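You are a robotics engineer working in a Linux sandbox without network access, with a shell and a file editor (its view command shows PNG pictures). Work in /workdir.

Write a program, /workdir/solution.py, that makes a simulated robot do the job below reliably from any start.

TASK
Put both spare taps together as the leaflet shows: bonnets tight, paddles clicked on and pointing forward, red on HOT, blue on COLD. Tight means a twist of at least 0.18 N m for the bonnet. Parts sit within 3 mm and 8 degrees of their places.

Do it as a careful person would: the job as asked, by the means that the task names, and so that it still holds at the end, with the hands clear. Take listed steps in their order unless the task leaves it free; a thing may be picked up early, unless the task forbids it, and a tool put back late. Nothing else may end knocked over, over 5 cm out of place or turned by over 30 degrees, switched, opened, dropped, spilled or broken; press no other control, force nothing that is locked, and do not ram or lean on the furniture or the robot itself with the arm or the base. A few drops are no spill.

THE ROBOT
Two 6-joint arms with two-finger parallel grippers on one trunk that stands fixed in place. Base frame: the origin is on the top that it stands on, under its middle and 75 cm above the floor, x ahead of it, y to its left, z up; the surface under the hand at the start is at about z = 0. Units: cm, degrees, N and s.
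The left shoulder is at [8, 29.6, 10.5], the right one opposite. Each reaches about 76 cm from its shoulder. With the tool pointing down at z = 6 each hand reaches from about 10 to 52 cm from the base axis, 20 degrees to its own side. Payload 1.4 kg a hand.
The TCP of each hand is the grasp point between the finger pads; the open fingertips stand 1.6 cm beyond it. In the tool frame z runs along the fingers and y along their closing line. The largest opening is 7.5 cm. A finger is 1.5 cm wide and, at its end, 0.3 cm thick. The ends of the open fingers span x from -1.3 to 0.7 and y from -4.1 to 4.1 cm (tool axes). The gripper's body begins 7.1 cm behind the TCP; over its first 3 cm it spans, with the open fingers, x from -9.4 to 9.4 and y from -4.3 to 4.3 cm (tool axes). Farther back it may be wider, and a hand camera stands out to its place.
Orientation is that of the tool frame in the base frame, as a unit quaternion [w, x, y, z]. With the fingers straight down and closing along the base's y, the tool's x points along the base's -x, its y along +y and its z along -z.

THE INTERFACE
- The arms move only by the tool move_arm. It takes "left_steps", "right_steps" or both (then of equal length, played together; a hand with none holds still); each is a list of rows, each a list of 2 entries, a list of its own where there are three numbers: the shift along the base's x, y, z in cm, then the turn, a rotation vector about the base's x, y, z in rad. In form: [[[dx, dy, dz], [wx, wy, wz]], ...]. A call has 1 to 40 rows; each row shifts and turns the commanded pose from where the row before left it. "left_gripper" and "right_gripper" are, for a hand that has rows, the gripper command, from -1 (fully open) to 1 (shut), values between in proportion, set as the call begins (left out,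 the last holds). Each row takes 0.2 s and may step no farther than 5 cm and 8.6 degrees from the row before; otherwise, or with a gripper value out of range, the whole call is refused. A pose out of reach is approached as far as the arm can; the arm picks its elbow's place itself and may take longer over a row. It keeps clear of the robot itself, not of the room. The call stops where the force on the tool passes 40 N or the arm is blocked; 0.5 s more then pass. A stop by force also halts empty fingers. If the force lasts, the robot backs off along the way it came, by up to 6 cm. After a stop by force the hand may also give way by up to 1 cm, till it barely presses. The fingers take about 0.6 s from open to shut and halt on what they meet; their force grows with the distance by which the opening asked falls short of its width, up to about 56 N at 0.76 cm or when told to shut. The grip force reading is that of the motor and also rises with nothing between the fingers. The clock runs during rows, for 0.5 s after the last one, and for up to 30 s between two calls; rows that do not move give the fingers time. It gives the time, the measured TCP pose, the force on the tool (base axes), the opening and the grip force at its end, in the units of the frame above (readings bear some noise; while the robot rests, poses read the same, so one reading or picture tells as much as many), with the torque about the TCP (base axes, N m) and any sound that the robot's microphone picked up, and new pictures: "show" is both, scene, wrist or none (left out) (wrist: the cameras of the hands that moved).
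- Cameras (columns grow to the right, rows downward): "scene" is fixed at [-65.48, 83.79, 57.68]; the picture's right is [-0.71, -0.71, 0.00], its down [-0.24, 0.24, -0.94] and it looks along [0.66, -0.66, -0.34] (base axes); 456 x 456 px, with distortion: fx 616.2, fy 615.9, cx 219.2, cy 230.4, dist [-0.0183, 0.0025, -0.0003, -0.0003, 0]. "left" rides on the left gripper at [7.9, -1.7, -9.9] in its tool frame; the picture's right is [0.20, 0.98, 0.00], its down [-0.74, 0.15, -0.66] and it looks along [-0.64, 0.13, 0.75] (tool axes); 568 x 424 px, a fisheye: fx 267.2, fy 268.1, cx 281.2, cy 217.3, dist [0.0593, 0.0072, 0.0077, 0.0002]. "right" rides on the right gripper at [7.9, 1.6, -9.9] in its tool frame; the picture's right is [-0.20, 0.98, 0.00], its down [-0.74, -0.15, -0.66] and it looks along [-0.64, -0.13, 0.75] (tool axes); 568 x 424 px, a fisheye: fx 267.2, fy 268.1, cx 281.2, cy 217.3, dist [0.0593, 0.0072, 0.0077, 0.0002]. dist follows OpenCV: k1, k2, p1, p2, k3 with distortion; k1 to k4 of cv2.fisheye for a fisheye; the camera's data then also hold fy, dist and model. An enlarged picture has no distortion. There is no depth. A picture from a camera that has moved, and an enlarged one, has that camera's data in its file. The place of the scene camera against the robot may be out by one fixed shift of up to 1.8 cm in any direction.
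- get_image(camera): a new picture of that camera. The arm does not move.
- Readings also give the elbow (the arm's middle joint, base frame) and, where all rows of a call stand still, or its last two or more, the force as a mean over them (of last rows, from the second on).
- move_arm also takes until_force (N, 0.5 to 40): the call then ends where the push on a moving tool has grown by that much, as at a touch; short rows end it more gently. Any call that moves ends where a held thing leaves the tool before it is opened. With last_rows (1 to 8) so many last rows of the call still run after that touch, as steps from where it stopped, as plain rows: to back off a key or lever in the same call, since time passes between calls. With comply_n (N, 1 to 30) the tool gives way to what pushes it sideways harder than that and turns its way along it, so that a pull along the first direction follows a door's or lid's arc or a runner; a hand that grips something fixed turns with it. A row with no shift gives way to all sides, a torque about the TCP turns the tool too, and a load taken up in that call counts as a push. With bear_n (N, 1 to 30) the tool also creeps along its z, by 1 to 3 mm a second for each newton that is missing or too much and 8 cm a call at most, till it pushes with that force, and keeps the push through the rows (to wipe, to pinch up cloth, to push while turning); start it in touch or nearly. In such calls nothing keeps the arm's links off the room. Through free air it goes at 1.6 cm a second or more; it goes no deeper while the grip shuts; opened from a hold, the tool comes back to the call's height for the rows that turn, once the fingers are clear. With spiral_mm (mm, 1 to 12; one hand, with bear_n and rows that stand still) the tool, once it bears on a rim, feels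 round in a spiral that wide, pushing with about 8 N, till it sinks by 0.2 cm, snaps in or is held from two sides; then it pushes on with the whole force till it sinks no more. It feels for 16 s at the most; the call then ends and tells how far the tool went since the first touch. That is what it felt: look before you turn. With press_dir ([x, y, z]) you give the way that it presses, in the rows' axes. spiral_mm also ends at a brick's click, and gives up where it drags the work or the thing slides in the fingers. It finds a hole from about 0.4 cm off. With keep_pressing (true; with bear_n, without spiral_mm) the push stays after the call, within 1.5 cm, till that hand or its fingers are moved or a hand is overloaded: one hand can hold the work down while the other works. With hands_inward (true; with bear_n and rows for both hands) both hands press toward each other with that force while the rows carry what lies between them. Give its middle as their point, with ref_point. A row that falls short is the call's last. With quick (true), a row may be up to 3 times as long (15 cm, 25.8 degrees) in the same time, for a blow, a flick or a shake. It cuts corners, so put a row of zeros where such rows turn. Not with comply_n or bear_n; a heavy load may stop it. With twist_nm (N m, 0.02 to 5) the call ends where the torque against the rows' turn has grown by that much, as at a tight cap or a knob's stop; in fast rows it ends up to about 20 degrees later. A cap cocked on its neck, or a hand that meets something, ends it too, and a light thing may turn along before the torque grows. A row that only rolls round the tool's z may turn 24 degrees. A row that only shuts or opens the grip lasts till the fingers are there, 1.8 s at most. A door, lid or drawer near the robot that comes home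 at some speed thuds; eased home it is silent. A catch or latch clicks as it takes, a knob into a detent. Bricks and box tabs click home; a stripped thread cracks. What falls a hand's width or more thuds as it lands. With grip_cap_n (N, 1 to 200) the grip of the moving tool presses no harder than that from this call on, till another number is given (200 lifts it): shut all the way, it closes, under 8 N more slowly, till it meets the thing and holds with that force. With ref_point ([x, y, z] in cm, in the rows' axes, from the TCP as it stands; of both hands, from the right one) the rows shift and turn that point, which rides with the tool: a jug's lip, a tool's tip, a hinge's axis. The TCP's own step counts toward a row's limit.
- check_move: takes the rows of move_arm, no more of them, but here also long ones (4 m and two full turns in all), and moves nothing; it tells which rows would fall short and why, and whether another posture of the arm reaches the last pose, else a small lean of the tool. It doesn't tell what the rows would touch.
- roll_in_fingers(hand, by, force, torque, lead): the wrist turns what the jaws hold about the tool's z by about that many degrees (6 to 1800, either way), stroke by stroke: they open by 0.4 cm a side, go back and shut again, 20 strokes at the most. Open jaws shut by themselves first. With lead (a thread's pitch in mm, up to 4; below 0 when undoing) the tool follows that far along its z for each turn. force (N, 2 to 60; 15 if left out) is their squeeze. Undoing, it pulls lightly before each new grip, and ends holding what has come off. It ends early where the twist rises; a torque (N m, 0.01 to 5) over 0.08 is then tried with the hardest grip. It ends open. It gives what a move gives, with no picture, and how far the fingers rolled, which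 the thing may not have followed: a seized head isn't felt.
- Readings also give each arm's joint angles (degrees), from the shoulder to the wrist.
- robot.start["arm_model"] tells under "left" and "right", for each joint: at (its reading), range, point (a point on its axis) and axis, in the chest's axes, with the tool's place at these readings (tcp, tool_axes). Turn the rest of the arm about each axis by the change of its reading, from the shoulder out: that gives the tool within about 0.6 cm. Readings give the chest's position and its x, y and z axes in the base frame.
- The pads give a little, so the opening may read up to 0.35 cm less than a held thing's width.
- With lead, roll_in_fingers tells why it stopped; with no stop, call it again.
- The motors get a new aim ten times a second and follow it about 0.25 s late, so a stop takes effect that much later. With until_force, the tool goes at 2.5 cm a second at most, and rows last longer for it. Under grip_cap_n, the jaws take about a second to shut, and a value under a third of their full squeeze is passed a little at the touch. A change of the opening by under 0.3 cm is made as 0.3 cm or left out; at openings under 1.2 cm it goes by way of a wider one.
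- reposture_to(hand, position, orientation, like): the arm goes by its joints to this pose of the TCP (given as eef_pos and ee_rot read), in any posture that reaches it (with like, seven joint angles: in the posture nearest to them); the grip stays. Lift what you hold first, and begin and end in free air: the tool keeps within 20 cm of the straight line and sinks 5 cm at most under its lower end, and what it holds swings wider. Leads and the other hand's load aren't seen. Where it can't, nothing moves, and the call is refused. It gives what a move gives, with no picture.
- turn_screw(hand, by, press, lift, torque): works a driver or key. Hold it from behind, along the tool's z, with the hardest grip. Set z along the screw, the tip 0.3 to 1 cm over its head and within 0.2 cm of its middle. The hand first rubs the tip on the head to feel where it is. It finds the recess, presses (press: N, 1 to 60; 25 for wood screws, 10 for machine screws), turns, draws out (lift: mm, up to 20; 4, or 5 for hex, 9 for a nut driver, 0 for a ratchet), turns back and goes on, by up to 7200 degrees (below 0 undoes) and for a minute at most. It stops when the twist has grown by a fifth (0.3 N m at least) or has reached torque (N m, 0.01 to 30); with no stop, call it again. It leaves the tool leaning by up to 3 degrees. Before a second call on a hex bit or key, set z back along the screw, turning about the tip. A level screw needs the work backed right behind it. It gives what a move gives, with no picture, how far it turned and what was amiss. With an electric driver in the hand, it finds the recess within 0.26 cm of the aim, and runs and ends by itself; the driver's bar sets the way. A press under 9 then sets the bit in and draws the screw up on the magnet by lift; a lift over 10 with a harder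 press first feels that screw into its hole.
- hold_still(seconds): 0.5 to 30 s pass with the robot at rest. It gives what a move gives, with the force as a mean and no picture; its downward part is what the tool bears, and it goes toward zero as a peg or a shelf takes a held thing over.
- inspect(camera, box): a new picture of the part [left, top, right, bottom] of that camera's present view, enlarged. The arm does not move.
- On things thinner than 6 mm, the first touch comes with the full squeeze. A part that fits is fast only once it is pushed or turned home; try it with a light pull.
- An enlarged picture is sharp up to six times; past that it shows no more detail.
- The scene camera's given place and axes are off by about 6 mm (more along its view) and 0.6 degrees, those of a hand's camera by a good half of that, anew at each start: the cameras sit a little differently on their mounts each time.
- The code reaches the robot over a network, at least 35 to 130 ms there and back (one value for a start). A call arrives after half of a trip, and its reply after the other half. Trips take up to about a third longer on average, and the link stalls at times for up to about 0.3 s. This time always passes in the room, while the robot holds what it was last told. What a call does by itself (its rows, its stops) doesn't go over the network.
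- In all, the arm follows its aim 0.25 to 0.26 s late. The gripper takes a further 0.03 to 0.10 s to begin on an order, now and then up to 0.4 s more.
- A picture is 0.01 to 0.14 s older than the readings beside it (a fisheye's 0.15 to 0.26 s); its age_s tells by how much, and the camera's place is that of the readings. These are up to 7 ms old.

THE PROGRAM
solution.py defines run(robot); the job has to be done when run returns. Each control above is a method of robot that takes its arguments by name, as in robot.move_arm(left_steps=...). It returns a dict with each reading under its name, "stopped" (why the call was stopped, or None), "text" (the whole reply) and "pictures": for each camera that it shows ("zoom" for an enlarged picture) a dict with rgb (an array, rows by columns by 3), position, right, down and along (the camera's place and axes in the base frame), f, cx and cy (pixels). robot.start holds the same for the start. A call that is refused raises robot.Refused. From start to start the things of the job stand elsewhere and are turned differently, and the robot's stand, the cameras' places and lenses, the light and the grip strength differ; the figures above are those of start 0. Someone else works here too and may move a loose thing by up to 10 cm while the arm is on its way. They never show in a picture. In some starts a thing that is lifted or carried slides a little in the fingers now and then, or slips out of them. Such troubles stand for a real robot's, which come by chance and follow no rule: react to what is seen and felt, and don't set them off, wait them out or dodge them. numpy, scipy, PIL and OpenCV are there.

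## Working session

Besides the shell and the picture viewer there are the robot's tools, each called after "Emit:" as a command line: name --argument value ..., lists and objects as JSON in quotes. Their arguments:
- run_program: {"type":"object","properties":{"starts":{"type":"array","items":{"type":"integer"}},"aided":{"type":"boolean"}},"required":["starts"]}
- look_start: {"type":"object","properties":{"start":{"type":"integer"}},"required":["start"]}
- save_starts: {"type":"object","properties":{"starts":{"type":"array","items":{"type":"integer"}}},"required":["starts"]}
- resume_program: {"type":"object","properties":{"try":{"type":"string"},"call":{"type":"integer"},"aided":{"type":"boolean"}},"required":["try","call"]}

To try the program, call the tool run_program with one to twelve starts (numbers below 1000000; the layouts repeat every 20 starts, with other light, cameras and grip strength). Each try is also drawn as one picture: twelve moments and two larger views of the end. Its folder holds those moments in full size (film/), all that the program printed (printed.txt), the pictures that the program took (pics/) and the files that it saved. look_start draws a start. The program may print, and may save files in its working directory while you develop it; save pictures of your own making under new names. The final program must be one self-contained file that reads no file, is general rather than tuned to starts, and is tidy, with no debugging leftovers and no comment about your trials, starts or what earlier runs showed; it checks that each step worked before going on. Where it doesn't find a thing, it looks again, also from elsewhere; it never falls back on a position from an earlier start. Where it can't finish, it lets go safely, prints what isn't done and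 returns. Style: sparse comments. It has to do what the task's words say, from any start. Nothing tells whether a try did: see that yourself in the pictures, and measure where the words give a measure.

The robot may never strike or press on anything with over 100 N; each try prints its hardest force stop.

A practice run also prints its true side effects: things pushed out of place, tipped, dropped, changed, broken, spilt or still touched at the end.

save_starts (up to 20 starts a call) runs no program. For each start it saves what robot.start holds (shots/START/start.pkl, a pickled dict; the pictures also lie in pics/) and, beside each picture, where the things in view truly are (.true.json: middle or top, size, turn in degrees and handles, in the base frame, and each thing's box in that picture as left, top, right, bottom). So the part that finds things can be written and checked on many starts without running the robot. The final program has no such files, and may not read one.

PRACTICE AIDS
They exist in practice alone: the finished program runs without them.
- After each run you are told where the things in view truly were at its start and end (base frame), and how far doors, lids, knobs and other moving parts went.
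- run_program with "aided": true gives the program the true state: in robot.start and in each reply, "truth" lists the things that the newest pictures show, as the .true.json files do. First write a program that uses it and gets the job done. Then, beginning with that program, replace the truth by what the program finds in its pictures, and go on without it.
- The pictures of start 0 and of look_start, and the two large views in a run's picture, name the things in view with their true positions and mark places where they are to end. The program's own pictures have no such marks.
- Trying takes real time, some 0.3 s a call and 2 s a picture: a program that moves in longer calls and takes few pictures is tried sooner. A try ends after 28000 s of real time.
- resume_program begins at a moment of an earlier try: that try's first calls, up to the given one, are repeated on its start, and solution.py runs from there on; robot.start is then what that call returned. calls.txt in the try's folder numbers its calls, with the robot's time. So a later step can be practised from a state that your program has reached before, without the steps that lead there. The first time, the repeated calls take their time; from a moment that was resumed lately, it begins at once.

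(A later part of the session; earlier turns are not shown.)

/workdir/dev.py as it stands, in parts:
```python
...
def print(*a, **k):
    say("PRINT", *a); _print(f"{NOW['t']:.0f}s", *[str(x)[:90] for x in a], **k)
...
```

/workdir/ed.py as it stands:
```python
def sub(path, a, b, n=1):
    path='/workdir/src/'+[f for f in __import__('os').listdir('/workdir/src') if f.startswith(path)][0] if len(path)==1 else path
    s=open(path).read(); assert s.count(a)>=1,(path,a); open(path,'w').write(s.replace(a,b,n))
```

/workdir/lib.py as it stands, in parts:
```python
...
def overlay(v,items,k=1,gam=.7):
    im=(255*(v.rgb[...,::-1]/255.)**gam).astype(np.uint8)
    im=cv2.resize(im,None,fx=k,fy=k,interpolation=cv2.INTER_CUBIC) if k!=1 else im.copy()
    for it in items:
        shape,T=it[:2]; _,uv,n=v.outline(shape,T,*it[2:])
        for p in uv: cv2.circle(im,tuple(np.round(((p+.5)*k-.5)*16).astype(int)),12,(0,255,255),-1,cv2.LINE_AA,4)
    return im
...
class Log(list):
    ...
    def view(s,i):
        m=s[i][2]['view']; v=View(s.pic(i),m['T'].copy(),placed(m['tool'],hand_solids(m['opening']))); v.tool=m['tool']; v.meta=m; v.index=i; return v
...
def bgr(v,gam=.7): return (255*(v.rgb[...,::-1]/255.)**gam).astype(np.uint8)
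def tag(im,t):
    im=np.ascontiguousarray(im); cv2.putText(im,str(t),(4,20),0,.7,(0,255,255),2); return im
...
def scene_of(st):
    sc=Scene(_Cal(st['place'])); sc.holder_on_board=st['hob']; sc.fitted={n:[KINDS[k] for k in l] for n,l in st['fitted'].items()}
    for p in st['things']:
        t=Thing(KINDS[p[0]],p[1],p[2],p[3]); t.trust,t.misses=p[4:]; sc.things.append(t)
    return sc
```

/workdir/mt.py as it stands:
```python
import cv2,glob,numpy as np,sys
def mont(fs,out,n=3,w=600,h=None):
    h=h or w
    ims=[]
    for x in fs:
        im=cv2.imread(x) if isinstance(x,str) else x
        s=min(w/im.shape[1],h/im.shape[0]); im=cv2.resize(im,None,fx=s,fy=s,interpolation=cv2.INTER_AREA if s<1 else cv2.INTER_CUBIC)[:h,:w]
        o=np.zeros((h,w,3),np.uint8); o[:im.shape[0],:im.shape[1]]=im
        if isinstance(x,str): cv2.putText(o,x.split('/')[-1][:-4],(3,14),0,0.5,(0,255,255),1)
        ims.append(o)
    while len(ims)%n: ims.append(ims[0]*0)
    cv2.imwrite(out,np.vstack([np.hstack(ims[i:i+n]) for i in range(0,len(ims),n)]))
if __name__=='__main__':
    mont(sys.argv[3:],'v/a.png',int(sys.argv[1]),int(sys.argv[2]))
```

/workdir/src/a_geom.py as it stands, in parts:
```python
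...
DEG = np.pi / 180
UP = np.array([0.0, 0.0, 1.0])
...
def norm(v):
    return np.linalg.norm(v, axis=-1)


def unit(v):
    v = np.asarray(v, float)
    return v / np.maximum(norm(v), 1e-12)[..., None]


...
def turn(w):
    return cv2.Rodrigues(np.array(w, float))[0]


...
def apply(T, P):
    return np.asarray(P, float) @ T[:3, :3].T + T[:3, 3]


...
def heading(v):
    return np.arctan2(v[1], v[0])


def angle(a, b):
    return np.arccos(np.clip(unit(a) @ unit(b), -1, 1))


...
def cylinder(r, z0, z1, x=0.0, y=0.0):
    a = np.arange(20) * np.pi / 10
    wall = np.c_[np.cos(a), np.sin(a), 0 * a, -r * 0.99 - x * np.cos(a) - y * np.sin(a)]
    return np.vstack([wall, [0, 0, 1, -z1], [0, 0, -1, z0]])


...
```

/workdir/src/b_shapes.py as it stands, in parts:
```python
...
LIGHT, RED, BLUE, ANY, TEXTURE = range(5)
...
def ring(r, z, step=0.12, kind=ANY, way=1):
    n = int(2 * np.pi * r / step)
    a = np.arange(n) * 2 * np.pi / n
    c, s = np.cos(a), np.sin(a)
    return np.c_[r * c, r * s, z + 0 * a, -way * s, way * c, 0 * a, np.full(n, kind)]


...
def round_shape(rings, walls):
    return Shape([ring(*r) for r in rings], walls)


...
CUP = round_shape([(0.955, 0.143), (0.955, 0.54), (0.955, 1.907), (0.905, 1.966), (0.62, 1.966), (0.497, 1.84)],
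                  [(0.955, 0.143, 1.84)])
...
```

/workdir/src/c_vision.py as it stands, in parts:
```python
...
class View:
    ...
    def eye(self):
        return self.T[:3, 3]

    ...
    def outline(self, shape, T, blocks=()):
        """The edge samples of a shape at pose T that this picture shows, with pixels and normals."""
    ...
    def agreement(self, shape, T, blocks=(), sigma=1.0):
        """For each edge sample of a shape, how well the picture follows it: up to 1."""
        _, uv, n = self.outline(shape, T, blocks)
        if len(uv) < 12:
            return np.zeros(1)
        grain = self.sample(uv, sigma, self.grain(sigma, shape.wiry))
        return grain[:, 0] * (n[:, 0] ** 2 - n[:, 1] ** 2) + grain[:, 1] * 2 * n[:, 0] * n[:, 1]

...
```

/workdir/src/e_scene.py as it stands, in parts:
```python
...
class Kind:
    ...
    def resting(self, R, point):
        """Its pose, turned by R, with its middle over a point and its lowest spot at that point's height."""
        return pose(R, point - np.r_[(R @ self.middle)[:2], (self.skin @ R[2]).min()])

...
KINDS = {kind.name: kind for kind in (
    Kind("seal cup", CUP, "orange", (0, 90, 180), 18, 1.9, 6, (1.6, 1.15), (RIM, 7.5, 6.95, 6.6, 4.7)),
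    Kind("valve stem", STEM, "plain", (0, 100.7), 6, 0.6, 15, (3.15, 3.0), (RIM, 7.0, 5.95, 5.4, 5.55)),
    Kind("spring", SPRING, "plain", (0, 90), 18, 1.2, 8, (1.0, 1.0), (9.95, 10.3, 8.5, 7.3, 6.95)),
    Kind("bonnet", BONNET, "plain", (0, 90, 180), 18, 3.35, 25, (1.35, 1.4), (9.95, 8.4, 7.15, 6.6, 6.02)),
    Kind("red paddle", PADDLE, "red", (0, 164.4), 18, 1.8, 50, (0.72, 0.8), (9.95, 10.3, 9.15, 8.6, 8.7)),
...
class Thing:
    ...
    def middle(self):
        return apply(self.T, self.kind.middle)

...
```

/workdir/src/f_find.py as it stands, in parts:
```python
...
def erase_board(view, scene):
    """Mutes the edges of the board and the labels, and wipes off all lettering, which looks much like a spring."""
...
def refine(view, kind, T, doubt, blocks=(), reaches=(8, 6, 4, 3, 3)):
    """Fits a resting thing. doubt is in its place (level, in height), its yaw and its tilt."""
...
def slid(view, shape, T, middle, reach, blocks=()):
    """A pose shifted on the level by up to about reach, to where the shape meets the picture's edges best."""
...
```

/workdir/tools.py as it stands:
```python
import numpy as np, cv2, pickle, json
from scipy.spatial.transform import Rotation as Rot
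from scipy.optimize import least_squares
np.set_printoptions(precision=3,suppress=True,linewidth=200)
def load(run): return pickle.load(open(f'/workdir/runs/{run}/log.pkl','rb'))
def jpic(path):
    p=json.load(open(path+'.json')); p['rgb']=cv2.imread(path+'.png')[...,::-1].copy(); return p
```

```bash
cd /workdir && sed -n 261,510p src/h_job.py; cat dev.py
```

```text
        if tap is None:
            raise Trouble(f"the {name} tap is not to be seen")
        return tap

    def insert(self, step):
        """Brings the held part over its tap, by sight, lowers it till it is guided, and lets go."""
        arm, kind, name = step.arm, step.held.kind, step.tap
        turned = (inv(self.scene.tap(name)) @ step.G @ step.held.T)[:3, :3]
        # The camera is unsure of a spring's distance, so further tries go a little nearer and farther.
        aside = (0, 0.15, -0.15)[arm.held.misses % 3 * kind.shape.wiry] * tool_turn(yaw_of(step.G))[:, 0]

        def over(height):
            return shifted(tap @ pose(turned, height * UP) @ inv(arm.held.T), aside)

        def guided():
            T = inv(tap) @ arm.pose @ arm.held.T
            return T[2, 3] < kind.guided and (kind.shape.wiry or angle(T[:3, 2], UP) < 9 * DEG)

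        tap, self.link.snapped = self.scene.tap(name), False
        start = over(kind.entry + 0.7)
        self.travel(arm, self.scene.above(arm, start, 1.2) if kind.round else shifted(start, 3.0 * arm.side * start[:3, 1]))
        self.learn(arm)
        tap = self.sight_tap(arm, name, self.scene.tap(name))
        if name in self.disturbed:
            self.audit(arm, name, tap)
        self.disturbed.add(name)
        arm.move(arm.line(over(kind.entry + 0.45)) + [over(kind.aim)])
        arm.settle(over(kind.aim))
        for tolerance in (0.055, 0.07, 0.085, 0.1) if kind.round else ():
            tap = self.sight_tap(arm, name, tap)
            miss = gap(over(kind.aim) @ arm.held.T, arm.pose @ arm.held.T)
            if norm(miss[:2]) < tolerance and norm(miss[3:5]) < 2 * DEG:
                break
            arm.move(arm.line(over(kind.aim)))
        arm.lower([over(kind.aim - 0.25), off_rim(over(kind.release))], enough=0.25)
        if kind.firm and arm.held.misses and not guided():
            arm.play([], rest=3, bear_n=8, spiral_mm=3.5, press_dir=[0, 0, -1])
        if not (find_held(arm.eye_load(), arm, lifted=True, blocks=self.scene.mouth(name, tap)) and guided()):
            arm.held.misses += 1
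            raise Trouble(f"the {kind.name} did not go onto the {name} tap")
        if not kind.round:
            self.click(arm)
        self.lost = tap[:3, 3]
        arm.open(kind.gape)
        self.rise(arm, max(2.5, kind.entry + 0.5 - kind.release))
        if not self.check_tap(arm if abs(pitch_of(arm.pose)) < 25 * DEG else self.visit(name, kind.gape), kind, name):
            raise Trouble(f"the {kind.name} is not on the {name} tap")

    def audit(self, arm, name, tap):
        """Makes sure that the part last fitted to a tap has not come off with another."""
        fitted = self.scene.fitted[name]
        self.disturbed.discard(name)
        if not fitted or fitted[-1].shape is BONNET:
            return
        kind = fitted.pop()
        top = apply(tap, min(kind.seat + kind.height, 8.0) * UP)
        view = arm.zoom(top, kind.radius + 1.4)
        view.blocks += arm.load
        if not (hidden(top[None], view.eye, view.blocks, 0.2)[0] or find_on_tap(view, self.scene, kind, name, tap)):
            self.lost = tap[:3, 3]
            raise Trouble(f"the {kind.name} has come off the {name} tap")
        fitted.append(kind)

    def click(self, arm):
        """Presses a paddle till it is heard to snap on."""
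        for force in (20, 26, 32):
            arm.move([shifted(arm.pose, -d * UP) for d in np.arange(0.3, 2.5, 0.3)], rest=0, until_force=force)
            if self.link.snapped:
                return
        arm.held.misses += 1
        raise Trouble("the paddle did not click on")

    def check_tap(self, arm, kind, name):
        """Looks for a part on the tap below the hand. Books it if it sits well, else takes it off again."""
        tap = self.scene.tap(name)
        view = arm.zoom(apply(tap, (-kind.middle[0], 0, 7.8 + (not kind.round))), kind.radius + 1.4)
        found = find_tap(view, self.scene, name, tap, placed(self.scene.seat(kind, name, kind.release), kind.shape.solids))
        tap = found if found is not None and kind.round else tap
        seen = find_on_tap(view, self.scene, kind, name, tap)
        if seen is None:
            return False
        self.lost = None
        low = (inv(tap) @ seen.T)[2, 3] < (kind.seat + 1.2 if kind.shape is CUP else kind.guided)
        if low and angle(seen.T[:3, 2], UP) < (10 if kind.firm else 16) * DEG and (kind.round or self.link.snapped):
            self.scene.fitted[name].append(kind)
            self.disturbed.discard(name)
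            return True
        self.disturbed.add(name)
        R = tool_turn(yaw_of(arm.pose))
        G = off_rim(pose(R, apply(seen.T, kind.grips[0] * UP) - 1.15 * R[:, 2]))
        self.lost = tap[:3, 3]
        self.grasp(arm, G, Thing(kind, pose(align(R.T @ seen.T[:3, 2], R.T @ seen.T[:3, 2] * [1, 0, 1])) @ inv(G) @ seen.T))
        self.lost, arm.held.misses = None, 3
        self.lift(arm)
        return True

    def visit(self, name, gape, roll=0.0):
        """Brings the nearer hand over a tap. Gives its arm."""
        foot = self.scene.tap(name)[:3, 3]
        arm = min(self.arms, key=lambda arm: norm(foot - arm.base))
        self.travel(arm, self.scene.above(arm, pose(tool_turn(heading(foot - arm.base) + roll), foot + 10.5 * UP), 2.0), gape)
        self.learn(arm)
        return arm

    def screw(self, name):
        """Turns a bonnet down its thread, stroke by stroke, and tightens it."""
        kind, gape = KINDS["bonnet"], 4.8
        arm = self.visit(name, gape, 100 * DEG)
        swing = heading(self.scene.tap(name)[:3, 3] - arm.base)

        def measure():
            return find_bonnet(arm.zoom(apply(tap, 7.4 * UP), 2.9), name, tap)

        def grasp(roll):
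            return pose(tool_turn(swing + roll * DEG), apply(tap, (height + 2.6) * UP))

        def stroke(degrees, step, sink=0.0):
            n = int(abs(degrees) / step) + 1
            return [shifted(about(tap, -degrees * t * DEG * UP) @ arm.pose, -sink * t * UP) for t in np.arange(1, n + 1) / n]

        tap = self.scene.tap(name)
        tap, height = measure()
        arm.lower([shifted(grasp(100), 1.8 * UP), grasp(100)], 6)
        for _ in range(9):
            tap, height = measure()
            arm.settle(grasp(100), 0.08)
            arm.close(kind.force)
            if not arm.grips(kind):
                raise Trouble(f"the fingers missed the {name} bonnet")
            if height > 6.62:
                stopped = arm.move(stroke(200, 7), rest=0, bear_n=6, twist_nm=0.25)["stopped"]
            else:
                stopped = arm.move(stroke(200, 7, 0.16), rest=0, twist_nm=0.15)["stopped"]
            arm.open(gape)
            arm.move(arm.arc(arm.pose, grasp(40 if stopped else 100)))
            if stopped:
                break
        else:
            raise Trouble(f"the {name} bonnet does not run home")
        tap, height = measure()
        arm.settle(grasp(40), 0.08)
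        arm.close(45)
        if height > kind.seat + 0.2:
            arm.move(stroke(-60, 7))
            raise Trouble(f"the {name} bonnet binds above its seat")
        stops = []
        while len(stops) < 4 and stops[-2:] != [True, True]:
            stops.append(bool(arm.move(stroke(45, 2.5), rest=0, twist_nm=0.45)["stopped"]))
        arm.open(gape)
        self.rise(arm, 3.5)
        if stops[-2:] != [True, True]:
            raise Trouble(f"the {name} bonnet is not tight yet")
        self.tight.add(name)

    def search(self, kind):
        """Looks for a missing part round where it was last; if none is left on the map, all over."""
        taps, cells = self.lacking(kind), self.zone(9)
        lost, self.lost = self.lost, None
        if len(self.scene.likeliest(kind, 2)) >= len(taps):
            return
        if lost is not None:
            for name in taps:
                if norm((self.scene.tap(name)[:3, 3] - lost)[:2]) < 4 and self.check_tap(self.visit(name, kind.gape), kind, name):
                    return
            self.survey(cells[norm((cells - lost)[:, :2]) < 15], 5, kind, len(taps))
        if not self.scene.likeliest(kind, 1):
            self.survey(cells, 4, kind, 1)
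        if not self.scene.likeliest(kind, 1):
            if not any(self.check_tap(self.visit(name, kind.gape), kind, name) for name in taps):
                self.scene.ghosts = []
                for thing in self.scene.things:
                    thing.misses = 0
                raise Trouble(f"no {kind.name} is to be had")

    def fit(self):
        """Gets one more part onto a tap."""
        kind, done = self.due(), len(self.scene.built())
        for _ in range(14):
            arm = next((arm for arm in self.arms if arm.held), None)
            if arm and (arm.held.kind is not kind or arm.held.misses > 2):
                self.set_aside(arm)
            elif arm:
                plan = self.plan(kind)
                step = simplest(lambda relays: [plan.onward(arm, arm.held, relays if relays < 3 else -1)])
                (self.insert if step.tap else self.put_down)(step)
            elif self.lost is not None or not self.scene.likeliest(kind, 1):
                self.search(kind)
            else:
                self.take(kind)
            if len(self.scene.built()) > done:
                return
        raise Trouble(f"the {kind.name} does not get to a tap")

    def recover(self):
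        """Frees the hands after a step went wrong. A part that is still held stays so."""
        for arm in self.arms:
            if arm.held:
                arm.play([], rest=5)
                if not arm.grips(arm.held.kind):
                    self.lost, arm.held = arm.pose[:3, 3], None
            if arm.shut and not arm.held:
                arm.open(arm.opening + 1.3)
            if arm.pose[2, 3] < 12:
                arm.play(arm.rows(arm.line(self.scene.above(arm, arm.pose))))

    def insist(self, action, *arguments):
        for self.setbacks in range(max(min(self.patience, 16), 4)):
            try:
                if self.setbacks:
                    self.recover()
                return action(*arguments)
            except Trouble as trouble:
                self.patience -= 1
                print(f"{trouble}; trying again")
        raise Trouble("too many setbacks")

    def assemble(self):
        self.insist(self.calibrate)
        self.insist(self.survey, self.zone(), 8)
        while self.due() and self.patience > 0:
            self.insist(self.fit)
            for name in TAPS:
                if KINDS["bonnet"] in self.scene.fitted[name] and name not in self.tight:
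                    self.insist(self.screw, name)

    def leave(self):
        """Puts down whatever is still held and takes the hands away."""
        self.recover()
        for arm in self.arms:
            if arm.held:
                self.set_aside(arm)
            self.park(arm)

    def undone(self):
        missing = [f"{kind.name} on {name}" for kind in KINDS.values() for name in self.lacking(kind)]
        return missing + [f"bonnet tight on {name}" for name in TAPS if name not in self.tight]


def run(robot):
    job = Job(robot)
    for stage in (job.assemble, functools.partial(job.insist, job.leave)):
        try:
            stage()
        except Trouble as trouble:
            print(f"giving up: {trouble}")
    print("not done: " + ", ".join(job.undone()) if job.undone() else "both taps are put together")

# ---------------------------------------------------------------- DEV
import pickle, time, traceback
np.set_printoptions(precision=2, suppress=True, linewidth=200)
LOG = []
TRACE = open("trace.txt", "w"); BLOB = open("blob.bin", "wb")
NOW = {"t": 0.0, "calls": 0, "job": None}
def say(*a):
    TRACE.write(f"[{len(LOG) - 1} c{NOW['calls']} {NOW['t']:.0f}s] " + " ".join(f"{x:.2f}" if isinstance(x, float) else str(x) for x in a) + "\n"); TRACE.flush()
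_print = print
def print(*a, **k):
    say("PRINT", *a); _print(f"{NOW['t']:.0f}s", *[str(x)[:90] for x in a], **k)
def _pack(reply):
    r = dict(reply); pics = {}
    for k, p in (r.get("pictures") or {}).items():
        p = dict(p); png = cv2.imencode(".png", np.ascontiguousarray(p.pop("rgb")), [cv2.IMWRITE_PNG_COMPRESSION, 1])[1]
        p["at"] = (BLOB.tell(), len(png)); BLOB.write(png.tobytes()); BLOB.flush(); pics[k] = p
    r["pictures"] = pics
    return r
_call = Link.call
def _logged(self, name, **k):
    if not LOG: LOG.append(("start", {}, _pack(self.robot.start)))
    NOW["calls"] += 1
    try:
        r = _call(self, name, **k)
    except Trouble as e:
        LOG.append(("refused", k, {"why": str(e), "pictures": {}})); say("REFUSED", e); raise
    LOG.append((name, k, _pack(r)))
    NOW["t"] = self.last["time_s"]
    if r.get("stopped") or r.get("heard"): say("  stop/heard:", str(r.get("stopped"))[:70], r.get("heard"))
    return r
Link.call = _logged
def note(tag, **k):
    LOG.append(("note", dict(k, tag=tag), {"pictures": {}}))
_view = Arm.view
def _noted(self, picture):
    v = _view(self, picture)
    if picture is not self.lens:
        v.index = len(LOG) - 1
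        LOG[-1][2]["view"] = dict(arm=self.name, T=v.T.copy(), tool=self.pose, x=self.x.copy(), opening=self.opening, q=self.joints, read=self.read_pose, t=self.link.last['time_s'], held=self.held and (self.held.kind.name, self.held.T.copy()), state=NOW["job"] and _state(NOW["job"], False), drawn=[])
    return v
Arm.view = _noted
def _draw(view, name, T):
    LOG[view.index][2]["view"]["drawn"].append((name, T.copy()))
_see = Calibration.see_board
def _seen(self, arm, view, shape, blocks=(), guess=None):
    before = view.T.copy(); ok = _see(self, arm, view, shape, blocks, guess)
    e = gap(before @ inv(arm.mount()), arm.pose); ag = view.agreement(shape, self.board, blocks)
    LOG[view.index][2]["view"].update(T=view.T.copy(), tool=arm.pose, x=arm.x.copy(), board=self.board, ok=ok, moved=e, support=ag.mean(), n=len(ag))
    say("  board", view.index, arm.name, ok, float(ag.mean()), len(ag), "moved mm/deg", e[:3] * 10, e[3:] / DEG)
    return ok
Calibration.see_board = _seen
def _pack_thing(t): return t and (t.kind.name, t.T.copy(), t.score, t.evidence, t.trust, t.misses)
def _unpack_thing(p):
    if not p: return None
    t = Thing(KINDS[p[0]], p[1], p[2], p[3]); t.trust, t.misses = p[4:]; return t
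def _state(job, full=True):
    s = dict(place=job.calibration.place.copy(), things=[_pack_thing(t) for t in job.scene.things], fitted={n: [k.name for k in l] for n, l in job.scene.fitted.items()}, hob=job.scene.holder_on_board.copy())
    if full:
        s.update(x=[a.x for a in job.arms], held=[_pack_thing(a.held) for a in job.arms], shut=[a.shut for a in job.arms], P=job.calibration.P, tight=job.tight, calls=NOW["calls"],
                 last={k: v for k, v in job.link.last.items() if k != "pictures"}, start=NOW["start"], sweeps=job.sweeps, lost=job.lost)
    return s
def _restore(job, s):
    job.calibration.place = s["place"]; job.scene.things = [_unpack_thing(t) for t in s["things"]]; job.scene.holder_on_board = s["hob"]
    job.scene.fitted = {n: [KINDS[k] for k in l] for n, l in s["fitted"].items()}
    if "x" in s:
        job.calibration.P = s["P"]; job.tight = s["tight"]; job.sweeps = s["sweeps"]; job.lost = s["lost"]; job.link.last.update(s["last"]); NOW["calls"] = s["calls"]
        for a, x, h, sh in zip(job.arms, s["x"], s["held"], s["shut"]): a.x, a.held, a.shut = x, _unpack_thing(h), sh; job.sightings[a] = 5
def _lean(T): return round(float(angle(T[:3, 2], UP) / DEG))
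def _desc(t): return t and f"{t.kind.name} {t.middle} lean {_lean(t.T)} yaw {heading(t.T[:3, 0] if abs(t.T[2, 2]) > .5 else t.T[:3, 2]) / DEG:.0f} sc {t.score:.2f}"
def _wrap(owner, name, before=None, after=None):
    f = owner[name] if isinstance(owner, dict) else getattr(owner, name)
    def g(*a, **k):
        if before: before(*a, **k)
        r = f(*a, **k)
        if after: after(r, *a, **k)
        return r
    if isinstance(owner, dict): owner[name] = g
    else: setattr(owner, name, g)
_G = globals()
def _ck(job, action, *a):
    NOW["job"] = job; pickle.dump(_state(job), open(f"ck{NOW['calls']}.pkl", "wb")); say("==== insist", action.__name__, [job.due().name] if action.__name__ == "fit" else [x for x in a if not isinstance(x, np.ndarray)])
_wrap(Job, "insist", _ck)
_wrap(Job, "survey", None, lambda r, job, *a, **k: [say("  map", _desc(t), "trust", round(t.trust)) for t in job.scene.things])
def _step(s): return f"{s.arm.name} cost {s.cost:.1f} G {s.G[:3, 3]} yaw {yaw_of(s.G) / DEG:.0f} pitch {pitch_of(s.G) / DEG:.0f} {s.tap or ''}"
_wrap(Job, "choose", None, lambda r, *a, **k: say(" choose", _step(r), _desc(r.source)))
_wrap(Job, "insert", lambda job, step: say(" insert", _step(step)))
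_wrap(Job, "put_down", lambda job, step: say(" put_down", _step(step)))
_wrap(Job, "recover", lambda job: say(" recover"))
_wrap(Job, "search", lambda job, kind, *a: say(" search", kind.name))
def _after_relocate(r, view, scene, thing, reach):
    say("  relocate", view.index, _desc(r), r and (r.middle - thing.middle) * 10); _draw(view, thing.kind.name, (r or thing).T)
_wrap(_G, "relocate", None, _after_relocate)
def _after_sight(r, view, scene, *a):
    for t in r: _draw(view, t.kind.name, t.T)
    say("  sight", view.index, "; ".join(f"{t.kind.name} {t.score:.2f}" for t in r))
_wrap(_G, "sight", None, _after_sight)
def _before_held(view, arm, *a, **k): NOW["held"] = arm.held.T.copy()
def _after_held(r, view, arm, *a, **k):
    T = arm.held.T; d = gap(pose(p=apply(NOW["held"], arm.held.kind.middle)) @ pose(NOW["held"][:3, :3]), pose(p=arm.held.middle) @ pose(T[:3, :3]))
    say("  held", view.index, r, float(arm.held.score), "open", arm.opening, "mid", arm.held.middle, "moved", (arm.held.middle - apply(NOW["held"], arm.held.kind.middle)) * 10, rotvec(T[:3, :3] @ NOW["held"][:3, :3].T) / DEG); _draw(view, arm.held.kind.name, arm.pose @ T)
_wrap(_G, "find_held", _before_held, _after_held)
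def _after_tap(r, view, scene, name, tap, *a):
    arm = next(a for a in NOW["job"].arms if a.name == LOG[view.index][2]["view"]["arm"])
    if r is None:
        say("  tap", view.index, name, "NONE"); _draw(view, "tap", tap); return
    say("  tap", view.index, name, "moved", (r - tap)[:3, 3] * 10, "part", arm.held and (inv(r) @ arm.pose @ arm.held.T)[:3, 3] * 10, "lean", arm.held and (arm.pose @ arm.held.T)[:2, 2] / DEG); _draw(view, "tap", r)
_wrap(_G, "find_tap", None, _after_tap)
def _after_bonnet(r, view, name, tap):
    say("  bonnet", view.index, name, "moved", (r[0] - tap)[:3, 3] * 10, "height", float(r[1])); _draw(view, "tap", r[0]); _draw(view, "bonnet", shifted(r[0], r[1] * UP))
_wrap(_G, "find_bonnet", None, _after_bonnet)
def _after_on(r, view, scene, kind, name, tap):
    say("  on_tap", view.index, r and ((inv(tap) @ r.T)[:3, 3], round(float(r.score), 2), "lean", _lean(r.T), "yaw", round(float(heading(-(inv(tap) @ r.T)[:3, 0]) / DEG), 1)))
    if r: _draw(view, kind.name, r.T)
_wrap(_G, "find_on_tap", None, _after_on)
_wrap(Arm, "lower", None, lambda r, arm, *a, **k: say("  lower left", float(r), "z", float(arm.pose[2, 3]), "F", arm.reading("contact_force")))
_wrap(Arm, "close", None, lambda r, arm, *a, **k: say("  close", arm.opening, arm.reading("finger_force"), "F", arm.reading("contact_force")))
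def resume(robot, path):
    s = pickle.load(open(path, "rb")); NOW["start"] = s["start"]
    class R: start = s["start"]
    job = Job(R); job.link.robot = robot; _restore(job, s); NOW["job"] = job
    LOG.append(("start", {}, _pack(s["start"])))
    job.calibrate = lambda: None; first = job.survey
    def survey(*a, **k): job.survey = first
    if s["things"] or any(s["fitted"].values()): job.survey = survey
    return job
def dev_run(body, robot):
    t0 = time.time(); c0 = time.process_time(); NOW["start"] = robot.start
    try:
        body(robot)
    except Exception:
        say(traceback.format_exc()); _print(traceback.format_exc()[-600:])
    finally:
        print("real", round(time.time() - t0), "cpu", round(time.process_time() - c0), "calls", NOW["calls"])
        pickle.dump(LOG, open("log.pkl", "wb"))
```

```bash
cd /workdir && cat t13.py lib.py ov.py fake.py t55.py t56.py ed.py build.py
```

```text
from svl import *
import time,sys
D=load(sys.argv[1] if len(sys.argv)>1 else 'sv.pkl'); ims=[]
for d in D:
    t0=time.time(); hits={i:[] for i in range(len(d['things']))}; fp=[]; ns=0; fx=[]
    for v in d['views']:
        ns+=len(seeds(v,d['scene']))
        for th in sight(v,d['scene']):
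            i=min(hits,key=lambda i:norm(d['things'][i][1]-th.middle)); k,c,t=d['things'][i]
            lean=round(angle(th.T[:3,2],UP)/DEG/10)*10
            if k==th.kind.name and norm(c-th.middle)<1: hits[i].append(f"{th.score:.2f}/{th.evidence:.0f}"+(f"L{lean}" if lean else '')+(f"e{norm(c-th.middle):.1f}" if norm(c-th.middle)>.35 else ''))
            elif th.kind.force:
                fp.append(f"{th.kind.name[:6]}{th.score:.2f}/{th.evidence:.0f}L{lean}"); u,w=v.project(th.middle).astype(int).clip(0,567)
                ims.append(tag(cv2.copyMakeBorder(overlay(v,[(th.kind.shape,th.T)]),70,70,70,70,0)[w:w+140,u:u+140],f"{d['n']} {th.score:.2f}"))
            else: fx.append(f"{th.kind.name[0]}{apply(inv(d['board']),th.T[:3,3])[:2].round(1).tolist()}{th.score:.2f}")
        v.cache={}
    print(d['n'],'seeds',ns,'t',round(time.time()-t0),'; '.join(d['things'][i][0][:4]+' '+' '.join(h) for i,h in hits.items())); print('   FP',' '.join(fp))
if ims: mont(ims[:60],'v/a.png',10,180)
from tools import *
import glob
for f in sorted(glob.glob('/workdir/src/[a-z]_*.py')): exec(compile(open(f).read(),f,'exec'))
from mt import mont
def overlay(v,items,k=1,gam=.7):
    im=(255*(v.rgb[...,::-1]/255.)**gam).astype(np.uint8)
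    im=cv2.resize(im,None,fx=k,fy=k,interpolation=cv2.INTER_CUBIC) if k!=1 else im.copy()
    for it in items:
        shape,T=it[:2]; _,uv,n=v.outline(shape,T,*it[2:])
        for p in uv: cv2.circle(im,tuple(np.round(((p+.5)*k-.5)*16).astype(int)),12,(0,255,255),-1,cv2.LINE_AA,4)
    return im
class FakeRobot:
    def __init__(s,start): s.start=start
class Log(list):
    def __init__(s,run):
        d=glob.glob(f'/workdir/runs/{run}*')[0] if not run.startswith('/') else run
        s.dir=d; super().__init__(pickle.load(open(d+'/log.pkl','rb')))
    def pic(s,i,key=None):
        ps=s[i][2]['pictures']; p=dict(ps[key] if key else list(ps.values())[0])
        if 'at' in p:
            with open(s.dir+'/blob.bin','rb') as f: f.seek(p['at'][0]); p['png']=np.frombuffer(f.read(p['at'][1]),np.uint8)
        if 'rgb' not in p: p['rgb']=cv2.imdecode(p['png'],1)
        return p
    def view(s,i):
        m=s[i][2]['view']; v=View(s.pic(i),m['T'].copy(),placed(m['tool'],hand_solids(m['opening']))); v.tool=m['tool']; v.meta=m; v.index=i; return v
    def views(s): return [i for i,e in enumerate(s) if 'view' in e[2]]
    def notes(s,tag=None): return [(i,e[1]) for i,e in enumerate(s) if e[0]=='note' and (tag is None or e[1]['tag']==tag)]
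    def start(s):
        r=dict(s[0][2]); r['pictures']={k:s.pic(0,k) for k in r['pictures']}; return r
def bgr(v,gam=.7): return (255*(v.rgb[...,::-1]/255.)**gam).astype(np.uint8)
def tag(im,t):
    im=np.ascontiguousarray(im); cv2.putText(im,str(t),(4,20),0,.7,(0,255,255),2); return im
def truths(L,upto=None):
    out={}
    for e in L[:upto]:
        t=e[2].get('truth') or []
        if isinstance(t,dict): t=sum((v['things'] if isinstance(v,dict) else v for v in t.values()),[])
        for th in t:
            l=out.setdefault(th['name'],[])
            if not any(norm(np.array(o['centre'])-th['centre'])<1 for o in l): l.append(th)
    return out
class Replay:
    class Refused(Exception): pass
    def __init__(s,L): s.L=L; s.i=0; s.start=L.start()
    def __getattr__(s,name):
        def call(**k):
            s.i+=1
            while s.L[s.i][0] in ('note',): s.i+=1
            assert s.L[s.i][0]==name,(s.i,name,s.L[s.i][0])
            r=dict(s.L[s.i][2]); r['pictures']={key:s.L.pic(s.i,key) for key in r['pictures']}; return r
        return call
class _Cal:
    def __init__(s,p): s.place=p
    board=Calibration.board
def scene_of(st):
    sc=Scene(_Cal(st['place'])); sc.holder_on_board=st['hob']; sc.fitted={n:[KINDS[k] for k in l] for n,l in st['fitted'].items()}
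    for p in st['things']:
        t=Thing(KINDS[p[0]],p[1],p[2],p[3]); t.trust,t.misses=p[4:]; sc.things.append(t)
    return sc
from lib import *
import sys
# ov.py RUN NCOL WIDTH idx...   (idx with suffix r = raw)
L=Log(sys.argv[1]); ims=[]
for a in sys.argv[4:]:
    i=int(a.rstrip('r')); v=L.view(i)
    items=[] if a.endswith('r') else [(TAP if n=='tap' else KINDS[n].shape,T) for n,T in v.meta['drawn']]
    ims.append(tag(overlay(v,items),i))
mont(ims,'v/a.png',int(sys.argv[2]),int(sys.argv[3]))
from lib import *
from lay import layout
np.set_printoptions(precision=2,suppress=True,linewidth=200)
class Fake:
    class Refused(Exception): pass
    def __init__(s,n):
        s.start=pickle.load(open(f'/workdir/shots/{n}/start.pkl','rb')); s.state={k:v for k,v in s.start.items()}; s.t=0
        lk=Link(s); s.m={h:Arm(lk,h) for h in SIDE}; s.lk=lk
        for a in s.m.values(): a.x[:]=0
        s.checks=0
    def move_arm(s,**k):
        for h,a in s.m.items():
            if h+'_steps' in k:
                T=a.read_pose
                for d,w in k[h+'_steps']:
                    assert norm(d)<=5 and norm(w)<=8.6*DEG
                    T=pose(turn(w)@T[:3,:3],T[:3,3]+d); s.t+=.2
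                q=a.solve(T)
                j=np.zeros(7); j[JOINTS]=q/DEG
                s.lk.last.update({h+'_joint angles':j,h+'_eef_pos':T[:3,3],h+'_ee_rot':np.roll(Rotation.from_matrix(T[:3,:3]).as_quat(),1)})
                if h+'_gripper' in k: s.lk.last[h+'_opening']=(1-k[h+'_gripper'])*3.75
        s.t+=.6; s.lk.last['time_s']=round(s.t,1)
        return dict(s.lk.last,stopped=None,text='')
    def check_move(s,**k):
        s.checks+=1
        for h,a in s.m.items():
            if h+'_steps' in k:
                T=a.read_pose; assert len(k[h+'_steps'])<=40
                for d,w in k[h+'_steps']:
                    T=pose(turn(w)@T[:3,:3],T[:3,3]+d)
                    c=apply(T,(7.9,-1.6*a.side,-9.95))-a.base; w=apply(T,(-4.4,0,-16.6))-a.base; u=unit(w*[1,1,0])
                    if c@u<9.2 and abs(np.cross(u,c)[2])<5.5 and c[2]<22 or np.hypot(*c[:2])<6.5: return dict(text="body")
        return dict(text='every row is in reach')
    def inspect(s,camera,box): return dict(s.lk.last,pictures={'zoom':s.start['pictures'][camera]})
    def get_image(s,camera): return dict(s.lk.last,pictures={camera:s.start['pictures'][camera]})
def job_at(run,upto,L=None):
    L=L or Log(run); f=Fake(0); f.start=L.start(); f.lk=Link(f); f.m={h:Arm(f.lk,h) for h in SIDE}
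    job=Job(f); arms={a.name:a for a in job.arms}
    for i,(n,k,r) in enumerate(L[:upto+1]):
        if n in('note','refused','check_move','start'): continue
        for lk in (job.link,f.lk): lk.last.update({a:b for a,b in r.items() if a not in('pictures','view')})
        m=r.get('view')
        if m:
            a=arms[m['arm']]; a.x[:len(m['x'])]=m['x']; a.held=m['held'] and Thing(KINDS[m['held'][0]],m['held'][1])
            if m['state']: st=m['state']
    for a in f.m.values(): a.x[:]=0
    sc=scene_of(st); job.calibration.place=st['place']; job.scene.things=sc.things; job.scene.fitted=sc.fitted; job.scene.holder_on_board=st['hob']
    return job
from fake import *
from t51 import chain_of
import sys
for a in sys.argv[1:]:
    run,idx,kn=a.split(','); j=job_at(run,int(idx)); K=next(k for n,k in KINDS.items() if kn in n)
    for t in j.scene.likeliest(K,1):
        print(t.middle,chain_of(j,t,j.lacking(K)))
        s=j.choose([t]); print(s.held.T, len(j.router.route(s.arm,j.scene.above(s.arm,s.G),K.gape)))
from lib import *
import sys
for d in sorted(glob.glob(f'/workdir/runs/{sys.argv[1]}*_start*')):
    L=Log(d); last={}; hy=None
    for n,k,r in L:
        T=r.get('truth') or []
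        for t in T:
            if t['name']=='tap holder': hy=t['centre'][1]
        for t in T:
            if t['name'] in KINDS and hy is not None:
                for s in (1,-1):
                    c=t['centre']
                    if np.hypot(c[0]-28.28,c[1]-hy-5*s)<.6 and c[2]<9: last[s,t['name']]=(c[2],t['tilt'])
    print(d.split('/')[-1],' | '.join(' '.join(f"{last.get((s,n))}" for n in list(KINDS)[:4]) for s in(1,-1)))
def sub(path, a, b, n=1):
    path='/workdir/src/'+[f for f in __import__('os').listdir('/workdir/src') if f.startswith(path)][0] if len(path)==1 else path
    s=open(path).read(); assert s.count(a)>=1,(path,a); open(path,'w').write(s.replace(a,b,n))
import sys,glob
s=''.join(open(f).read() for f in sorted(glob.glob('/workdir/src/[a-z]_*.py')))
if len(sys.argv)>1:
    s+=open('/workdir/dev.py').read()
    if sys.argv[1]!='dev': s+='\n'+open(sys.argv[1]).read()
    s+='\n_run = run\ndef run(robot): dev_run(_run, robot)\n'
compile(s,'solution.py','exec'); open('/workdir/solution.py','w').write(s); print(s.count('\n'),'lines')
```

```bash
cd /workdir && cp -r src old/src_024 && cat > t57.py <<'E'
from lib import *
import sys
np.set_printoptions(precision=2,suppress=True,linewidth=200)
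L=Log(sys.argv[1]); ims=[]
for a in sys.argv[2:]:
    v=L.view(int(a)); sc=scene_of(v.meta['state'])
    found=sight(v,sc)
    print(a,[(t.kind.name,t.middle.round(1).tolist(),round(angle(t.T[:3,2],UP)/DEG),round(heading(t.T[:3,2])/DEG),round(float(t.score),2),round(t.evidence)) for t in found if t.kind.shape is CUP])
    ims.append(tag(overlay(v,[(t.kind.shape,t.T) for t in found]),a))
mont(ims,'v/a.png',4,380)
E
timeout 300 python3 t57.py 024_start241 154 155 159 228 229 233 340 342
python3 - <<'E'
from ed import sub
sub('b','''class Coil(Shape):
    """Wire wound about z: a texture on its outside, and on its inside where that shows through an end."""
    wiry, blur = True, 1.0

    def __init__(self, outer, inner, length):
        turns = np.linspace(0.1, length - 0.08, 8)
        super().__init__([ring(outer, z, 0.12, ANY if z in turns[[0, -1]] else TEXTURE) for z in turns]
                         + [ring(inner + 0.04, z) for z in (0.02, length)], [(outer, turns[0], turns[-1])])
        self.lining, self.inner, self.length = np.vstack([ring(inner, z, 0.12, TEXTURE) for z in turns]), inner, length

    def edges(self, eye):
        sight = eye - self.lining[:, :3]
        exits = self.lining[:, :3] + sight * ((np.clip(eye[2], 0, self.length) - self.lining[:, 2]) / sight[:, 2])[:, None]
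        return np.vstack([super().edges(eye), self.lining[norm(exits[:, :2]) < self.inner - 0.03]])
''','''class Hollow(Shape):
    """A round shape whose lining shows only through its mouths, of a radius and at two heights."""

    def __init__(self, edges, walls, solids, lining, radius, mouths):
        super().__init__(edges, walls, solids)
        self.lining, self.radius, self.mouths = np.vstack(lining), radius, mouths

    def edges(self, eye):
        sight = eye - self.lining[:, :3]
        exits = self.lining[:, :3] + sight * ((np.clip(eye[2], *self.mouths) - self.lining[:, 2]) / sight[:, 2])[:, None]
        return np.vstack([super().edges(eye), self.lining[norm(exits[:, :2]) < self.radius]])


class Coil(Hollow):
    """Wire wound about z, which shows as a texture."""
    wiry, blur = True, 1.0

    def __init__(self, outer, inner, length):
        turns = np.linspace(0.1, length - 0.08, 8)
        edges = [ring(outer, z, 0.12, ANY if z in turns[[0, -1]] else TEXTURE) for z in turns]
        edges += [ring(inner + 0.04, z) for z in (0.02, length)]
        lining = [ring(inner, z, 0.12, TEXTURE) for z in turns]
        super().__init__(edges, [(outer, turns[0], turns[-1])], [], lining, inner - 0.03, (0, length))
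''')
sub('b','''CUP = round_shape([(0.955, 0.143), (0.955, 0.54), (0.955, 1.907), (0.905, 1.966), (0.62, 1.966), (0.497, 1.84)],
                  [(0.955, 0.143, 1.84)])''','''CUP = Hollow([ring(*r) for r in ((0.77, -0.03), (0.955, 0.143), (0.955, 0.54), (0.955, 1.907), (0.905, 1.966), (0.62, 1.966))],
             [(0.955, 0.143, 1.907)], [cylinder(0.905, 1.8, 1.966), cylinder(0.77, -0.03, 0.2)], [ring(0.497, 1.84)], 0.62, (-99, 1.966))''')
E
timeout 300 python3 t57.py 024_start241 154 155 159 228 229 233 340 342
```

```text
154 [('seal cup', [16.4, 8.9, 1.3], 90, 123, 0.61, 17)]
155 []
159 []
228 [('seal cup', [16.4, 8.9, 1.3], 90, 123, 0.64, 20)]
229 []
233 []
340 []
342 []
154 [('seal cup', [16.6, 9.0, 1.4], 90, -147, 0.62, 19)]
155 [('seal cup', [16.6, 8.9, 1.3], 90, -147, 0.58, 15)]
159 []
228 [('seal cup', [16.5, 8.9, 1.3], 90, 122, 0.58, 17)]
229 [('seal cup', [16.6, 8.9, 1.3], 90, -147, 0.6, 18)]
233 []
340 [('seal cup', [16.6, 9.0, 1.4], 90, -147, 0.59, 17)]
342 []
```

```bash
cd /workdir && cat > t58.py <<'E'
from lib import *
import sys
np.set_printoptions(precision=2,suppress=True,linewidth=200)
L=Log('024_start241'); ims=[]; K=KINDS['seal cup']
for a in (154,159,229,233,340,342):
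    v=L.view(a); sc=scene_of(v.meta['state']); erase_board(v,sc)
    T=K.resting(turn(-147*DEG*UP)@turn([0,np.pi/2,0]),np.array([16.6,9.0,0.5]))
    T=slid(v,CUP,T,K.middle,0.6)[0]; T=refine(v,K,T,(0.5,0.2,0.15,0.002))
    e,uv,n=v.outline(CUP,T); ag=v.agreement(CUP,T,(),1.5)
    key=np.c_[np.hypot(e[:,0],e[:,1]).round(2),np.where(np.abs(e[:,5])>.5,-1,e[:,2].round(2))]
    print(a,apply(T,K.middle),round(ag.mean(),2),[(k.tolist(),int(m.sum()),round(float(ag[m].mean()),2)) for k in np.unique(key,axis=0) for m in [(key==k).all(1)]])
    im=cv2.resize(bgr(v),None,fx=3,fy=3,interpolation=cv2.INTER_CUBIC)
    for p,g in zip(uv,ag): cv2.circle(im,tuple(((p+.5)*3).astype(int)),2,(0,255,0) if g>.5 else (0,0,255),-1)
    c=(uv.mean(0)*3).astype(int); h=int(np.ptp(uv,axis=0).max()*2)
    ims.append(tag(cv2.copyMakeBorder(im,h,h,h,h,0)[c[1]:c[1]+2*h,c[0]:c[0]+2*h],a))
mont(ims,'v/a.png',3,480)
E
rm -f v/a.png; timeout 300 python3 t58.py
```

```text
154 [16.58  8.99  1.46] 0.62 [([0.77, -0.03], 40, 0.86), ([0.9, 1.97], 23, 0.65), ([0.91, 1.97], 3, 0.65), ([0.95, -1.0], 15, 0.97), ([0.95, 0.14], 4, -0.14), ([0.95, 0.54], 3, 0.04), ([0.95, 1.91], 3, 0.39), ([0.96, -1.0], 15, 0.78), ([0.96, 0.14], 31, 0.43), ([0.96, 0.54], 25, 0.41), ([0.96, 1.91], 25, 0.53)]
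159 [16.59  9.1   1.42] 0.62 [([0.62, 1.97], 32, 0.72), ([0.77, -0.03], 23, 0.51), ([0.9, 1.97], 41, 0.68), ([0.91, 1.97], 6, 0.77), ([0.95, -1.0], 15, 0.94), ([0.95, 0.14], 2, 0.76), ([0.95, 0.54], 2, 0.46), ([0.95, 1.91], 2, 0.26), ([0.96, -1.0], 15, 0.89), ([0.96, 0.14], 26, 0.71), ([0.96, 0.54], 26, 0.48), ([0.96, 1.91], 28, 0.26)]
229 [16.56  8.95  1.32] 0.62 [([0.77, -0.03], 40, 0.47), ([0.9, 1.97], 23, 0.69), ([0.91, 1.97], 3, 0.96), ([0.95, 0.14], 4, 0.09), ([0.95, 0.54], 3, 0.12), ([0.95, 1.91], 3, 0.57), ([0.96, -1.0], 30, 0.9), ([0.96, 0.14], 31, 0.57), ([0.96, 0.54], 25, 0.67), ([0.96, 1.91], 25, 0.55)]
233 [16.65  9.04  1.42] 0.66 [([0.62, 1.97], 32, 0.8), ([0.77, -0.03], 23, 0.5), ([0.9, 1.97], 41, 0.79), ([0.91, 1.97], 6, 0.77), ([0.95, 0.14], 2, 0.72), ([0.95, 0.54], 2, 0.54), ([0.95, 1.91], 2, 0.55), ([0.96, -1.0], 30, 0.91), ([0.96, 0.14], 26, 0.68), ([0.96, 0.54], 26, 0.55), ([0.96, 1.91], 28, 0.22)]
340 [16.57  8.97  1.43] 0.62 [([0.77, -0.03], 40, 0.75), ([0.9, 1.97], 23, 0.7), ([0.91, 1.97], 3, 0.95), ([0.95, -1.0], 30, 0.9), ([0.95, 0.14], 4, -0.03), ([0.95, 0.54], 3, -0.17), ([0.95, 1.91], 3, 0.51), ([0.96, 0.14], 31, 0.48), ([0.96, 0.54], 25, 0.38), ([0.96, 1.91], 25, 0.61)]
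342 [16.54  8.98  1.3 ] 0.56 [([0.77, -0.03], 40, 0.39), ([0.9, 1.97], 23, 0.66), ([0.91, 1.97], 3, 0.95), ([0.95, -1.0], 15, 0.84), ([0.95, 0.14], 4, -0.0), ([0.95, 0.54], 3, 0.16), ([0.95, 1.91], 3, 0.51), ([0.96, -1.0], 15, 0.95), ([0.96, 0.14], 31, 0.42), ([0.96, 0.54], 25, 0.56), ([0.96, 1.91], 25, 0.6)]
```

View /workdir/v/a.png

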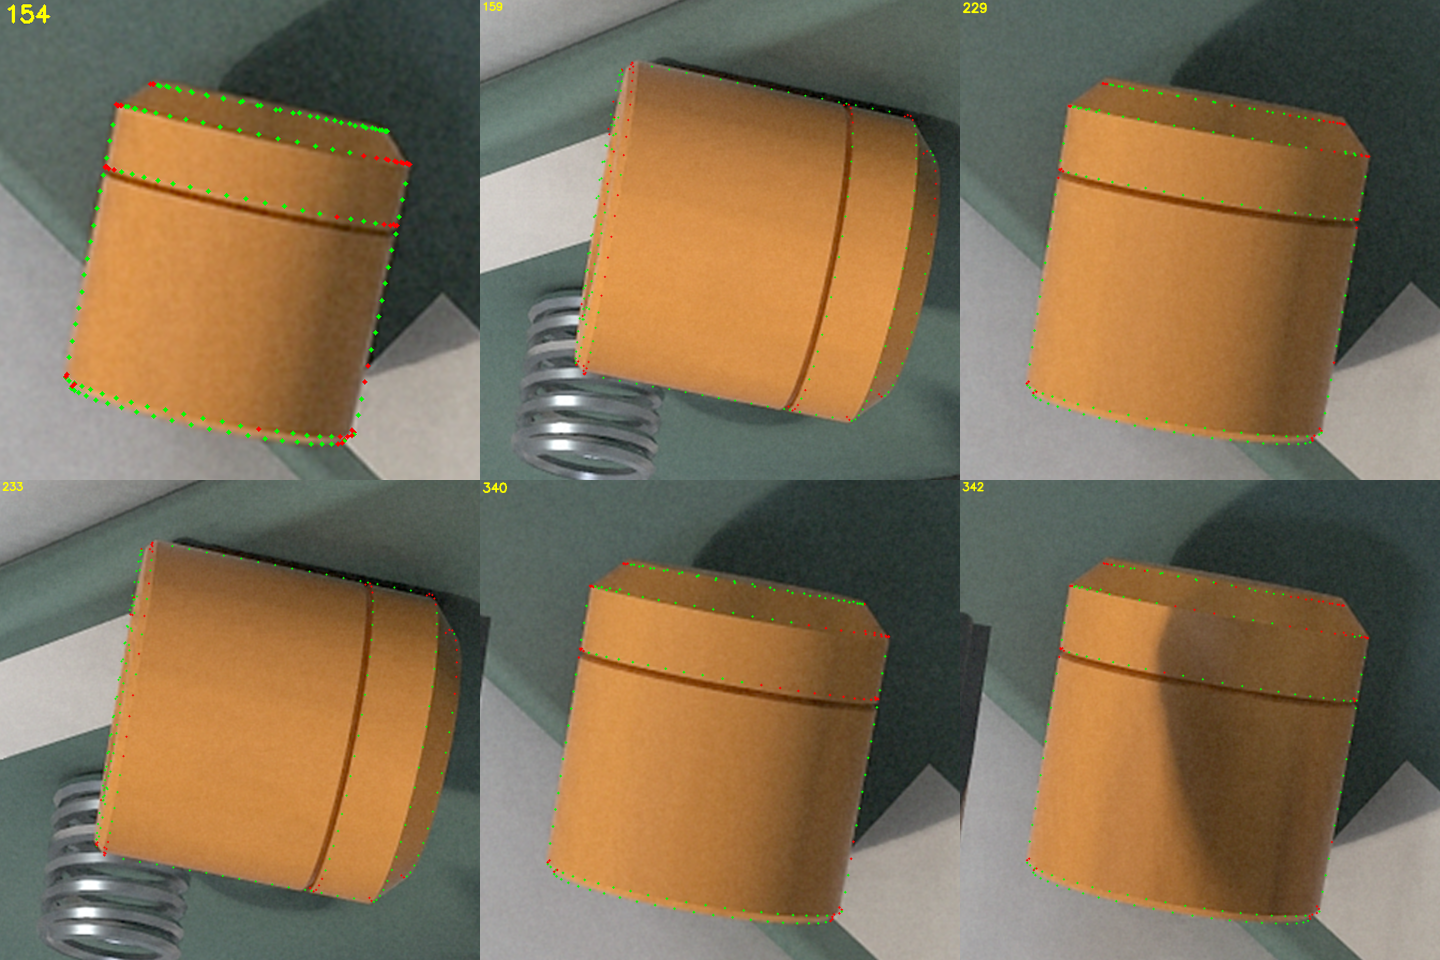

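```bash
cd /workdir && python3 - <<'E'
from ed import sub
sub('b','''CUP = Hollow([ring(*r) for r in ((0.77, -0.03), (0.955, 0.143), (0.955, 0.54), (0.955, 1.907), (0.905, 1.966), (0.62, 1.966))],
             [(0.955, 0.143, 1.907)], [cylinder(0.905, 1.8, 1.966), cylinder(0.77, -0.03, 0.2)], [ring(0.497, 1.84)], 0.62, (-99, 1.966))''',
'''CUP = Hollow([ring(*r) for r in ((0.75, 0.0), (0.95, 0.2), (0.95, 0.59), (0.95, 1.95), (0.9, 2.0), (0.62, 2.0))],
             [(0.95, 0.2, 1.95)], [cylinder(0.75, 0.0, 0.3), cylinder(0.9, 1.8, 2.0)], [ring(0.5, 1.88)], 0.62, (-99, 2.0))''')
sub('b','''        found = [self.fixed]
        far = np.hypot(eye[0], eye[1])''','''        end_on = np.abs(self.fixed[:, 3:6] @ unit(eye)) > 0.87
        found, far = [self.fixed[self.wiry | ~end_on]], np.hypot(eye[0], eye[1])''')
E
timeout 300 python3 t58.py | cut -c1-40; timeout 300 python3 t57.py 024_start241 154 155 159 228 229 233 340 342; grep -n "Shape(" src/*.py
```

```text
154 [16.58  8.99  1.5 ] 0.89 [([0.75, 0.
159 [16.52  9.21  1.46] 0.81 [([0.62, 2.
229 [16.58  8.97  1.48] 0.89 [([0.75, 0.
233 [16.57  9.15  1.46] 0.83 [([0.62, 2.
340 [16.57  8.97  1.45] 0.88 [([0.75, 0.
342 [16.55  9.    1.42] 0.83 [([0.75, 0.
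154 [('seal cup', [16.6, 9.0, 1.5], 90, -147, 0.89, 37)]
155 [('seal cup', [16.6, 9.0, 1.5], 90, -147, 0.89, 38)]
159 [('seal cup', [16.5, 9.1, 1.5], 90, -150, 0.62, 21)]
228 [('seal cup', [16.6, 9.0, 1.5], 90, -147, 0.89, 37)]
229 [('seal cup', [16.6, 9.0, 1.5], 90, -147, 0.89, 38)]
233 []
340 [('seal cup', [16.6, 9.0, 1.5], 90, -147, 0.88, 39)]
342 [('seal cup', [16.5, 9.0, 1.4], 90, -147, 0.83, 34)]
src/b_shapes.py:106:    return Shape([ring(*r) for r in rings], walls)
src/b_shapes.py:148:    return Shape(found)
src/b_shapes.py:156:    return Shape(edges, [(0.9, 0.108, 1.5)], [hull(np.vstack([top[i], low[i]])) for i in ([0, 1, 4, 5], [1, 2, 3, 4])])
src/f_find.py:202:        both = Shape([moved(pose(p=z * UP), BONNET.fixed), TAP.fixed], [(1.69, z, z + 2.55), *TAP.walls])
src/h_job.py:59:        labels, holder = Shape([LABELS]), self.scene.holder
```

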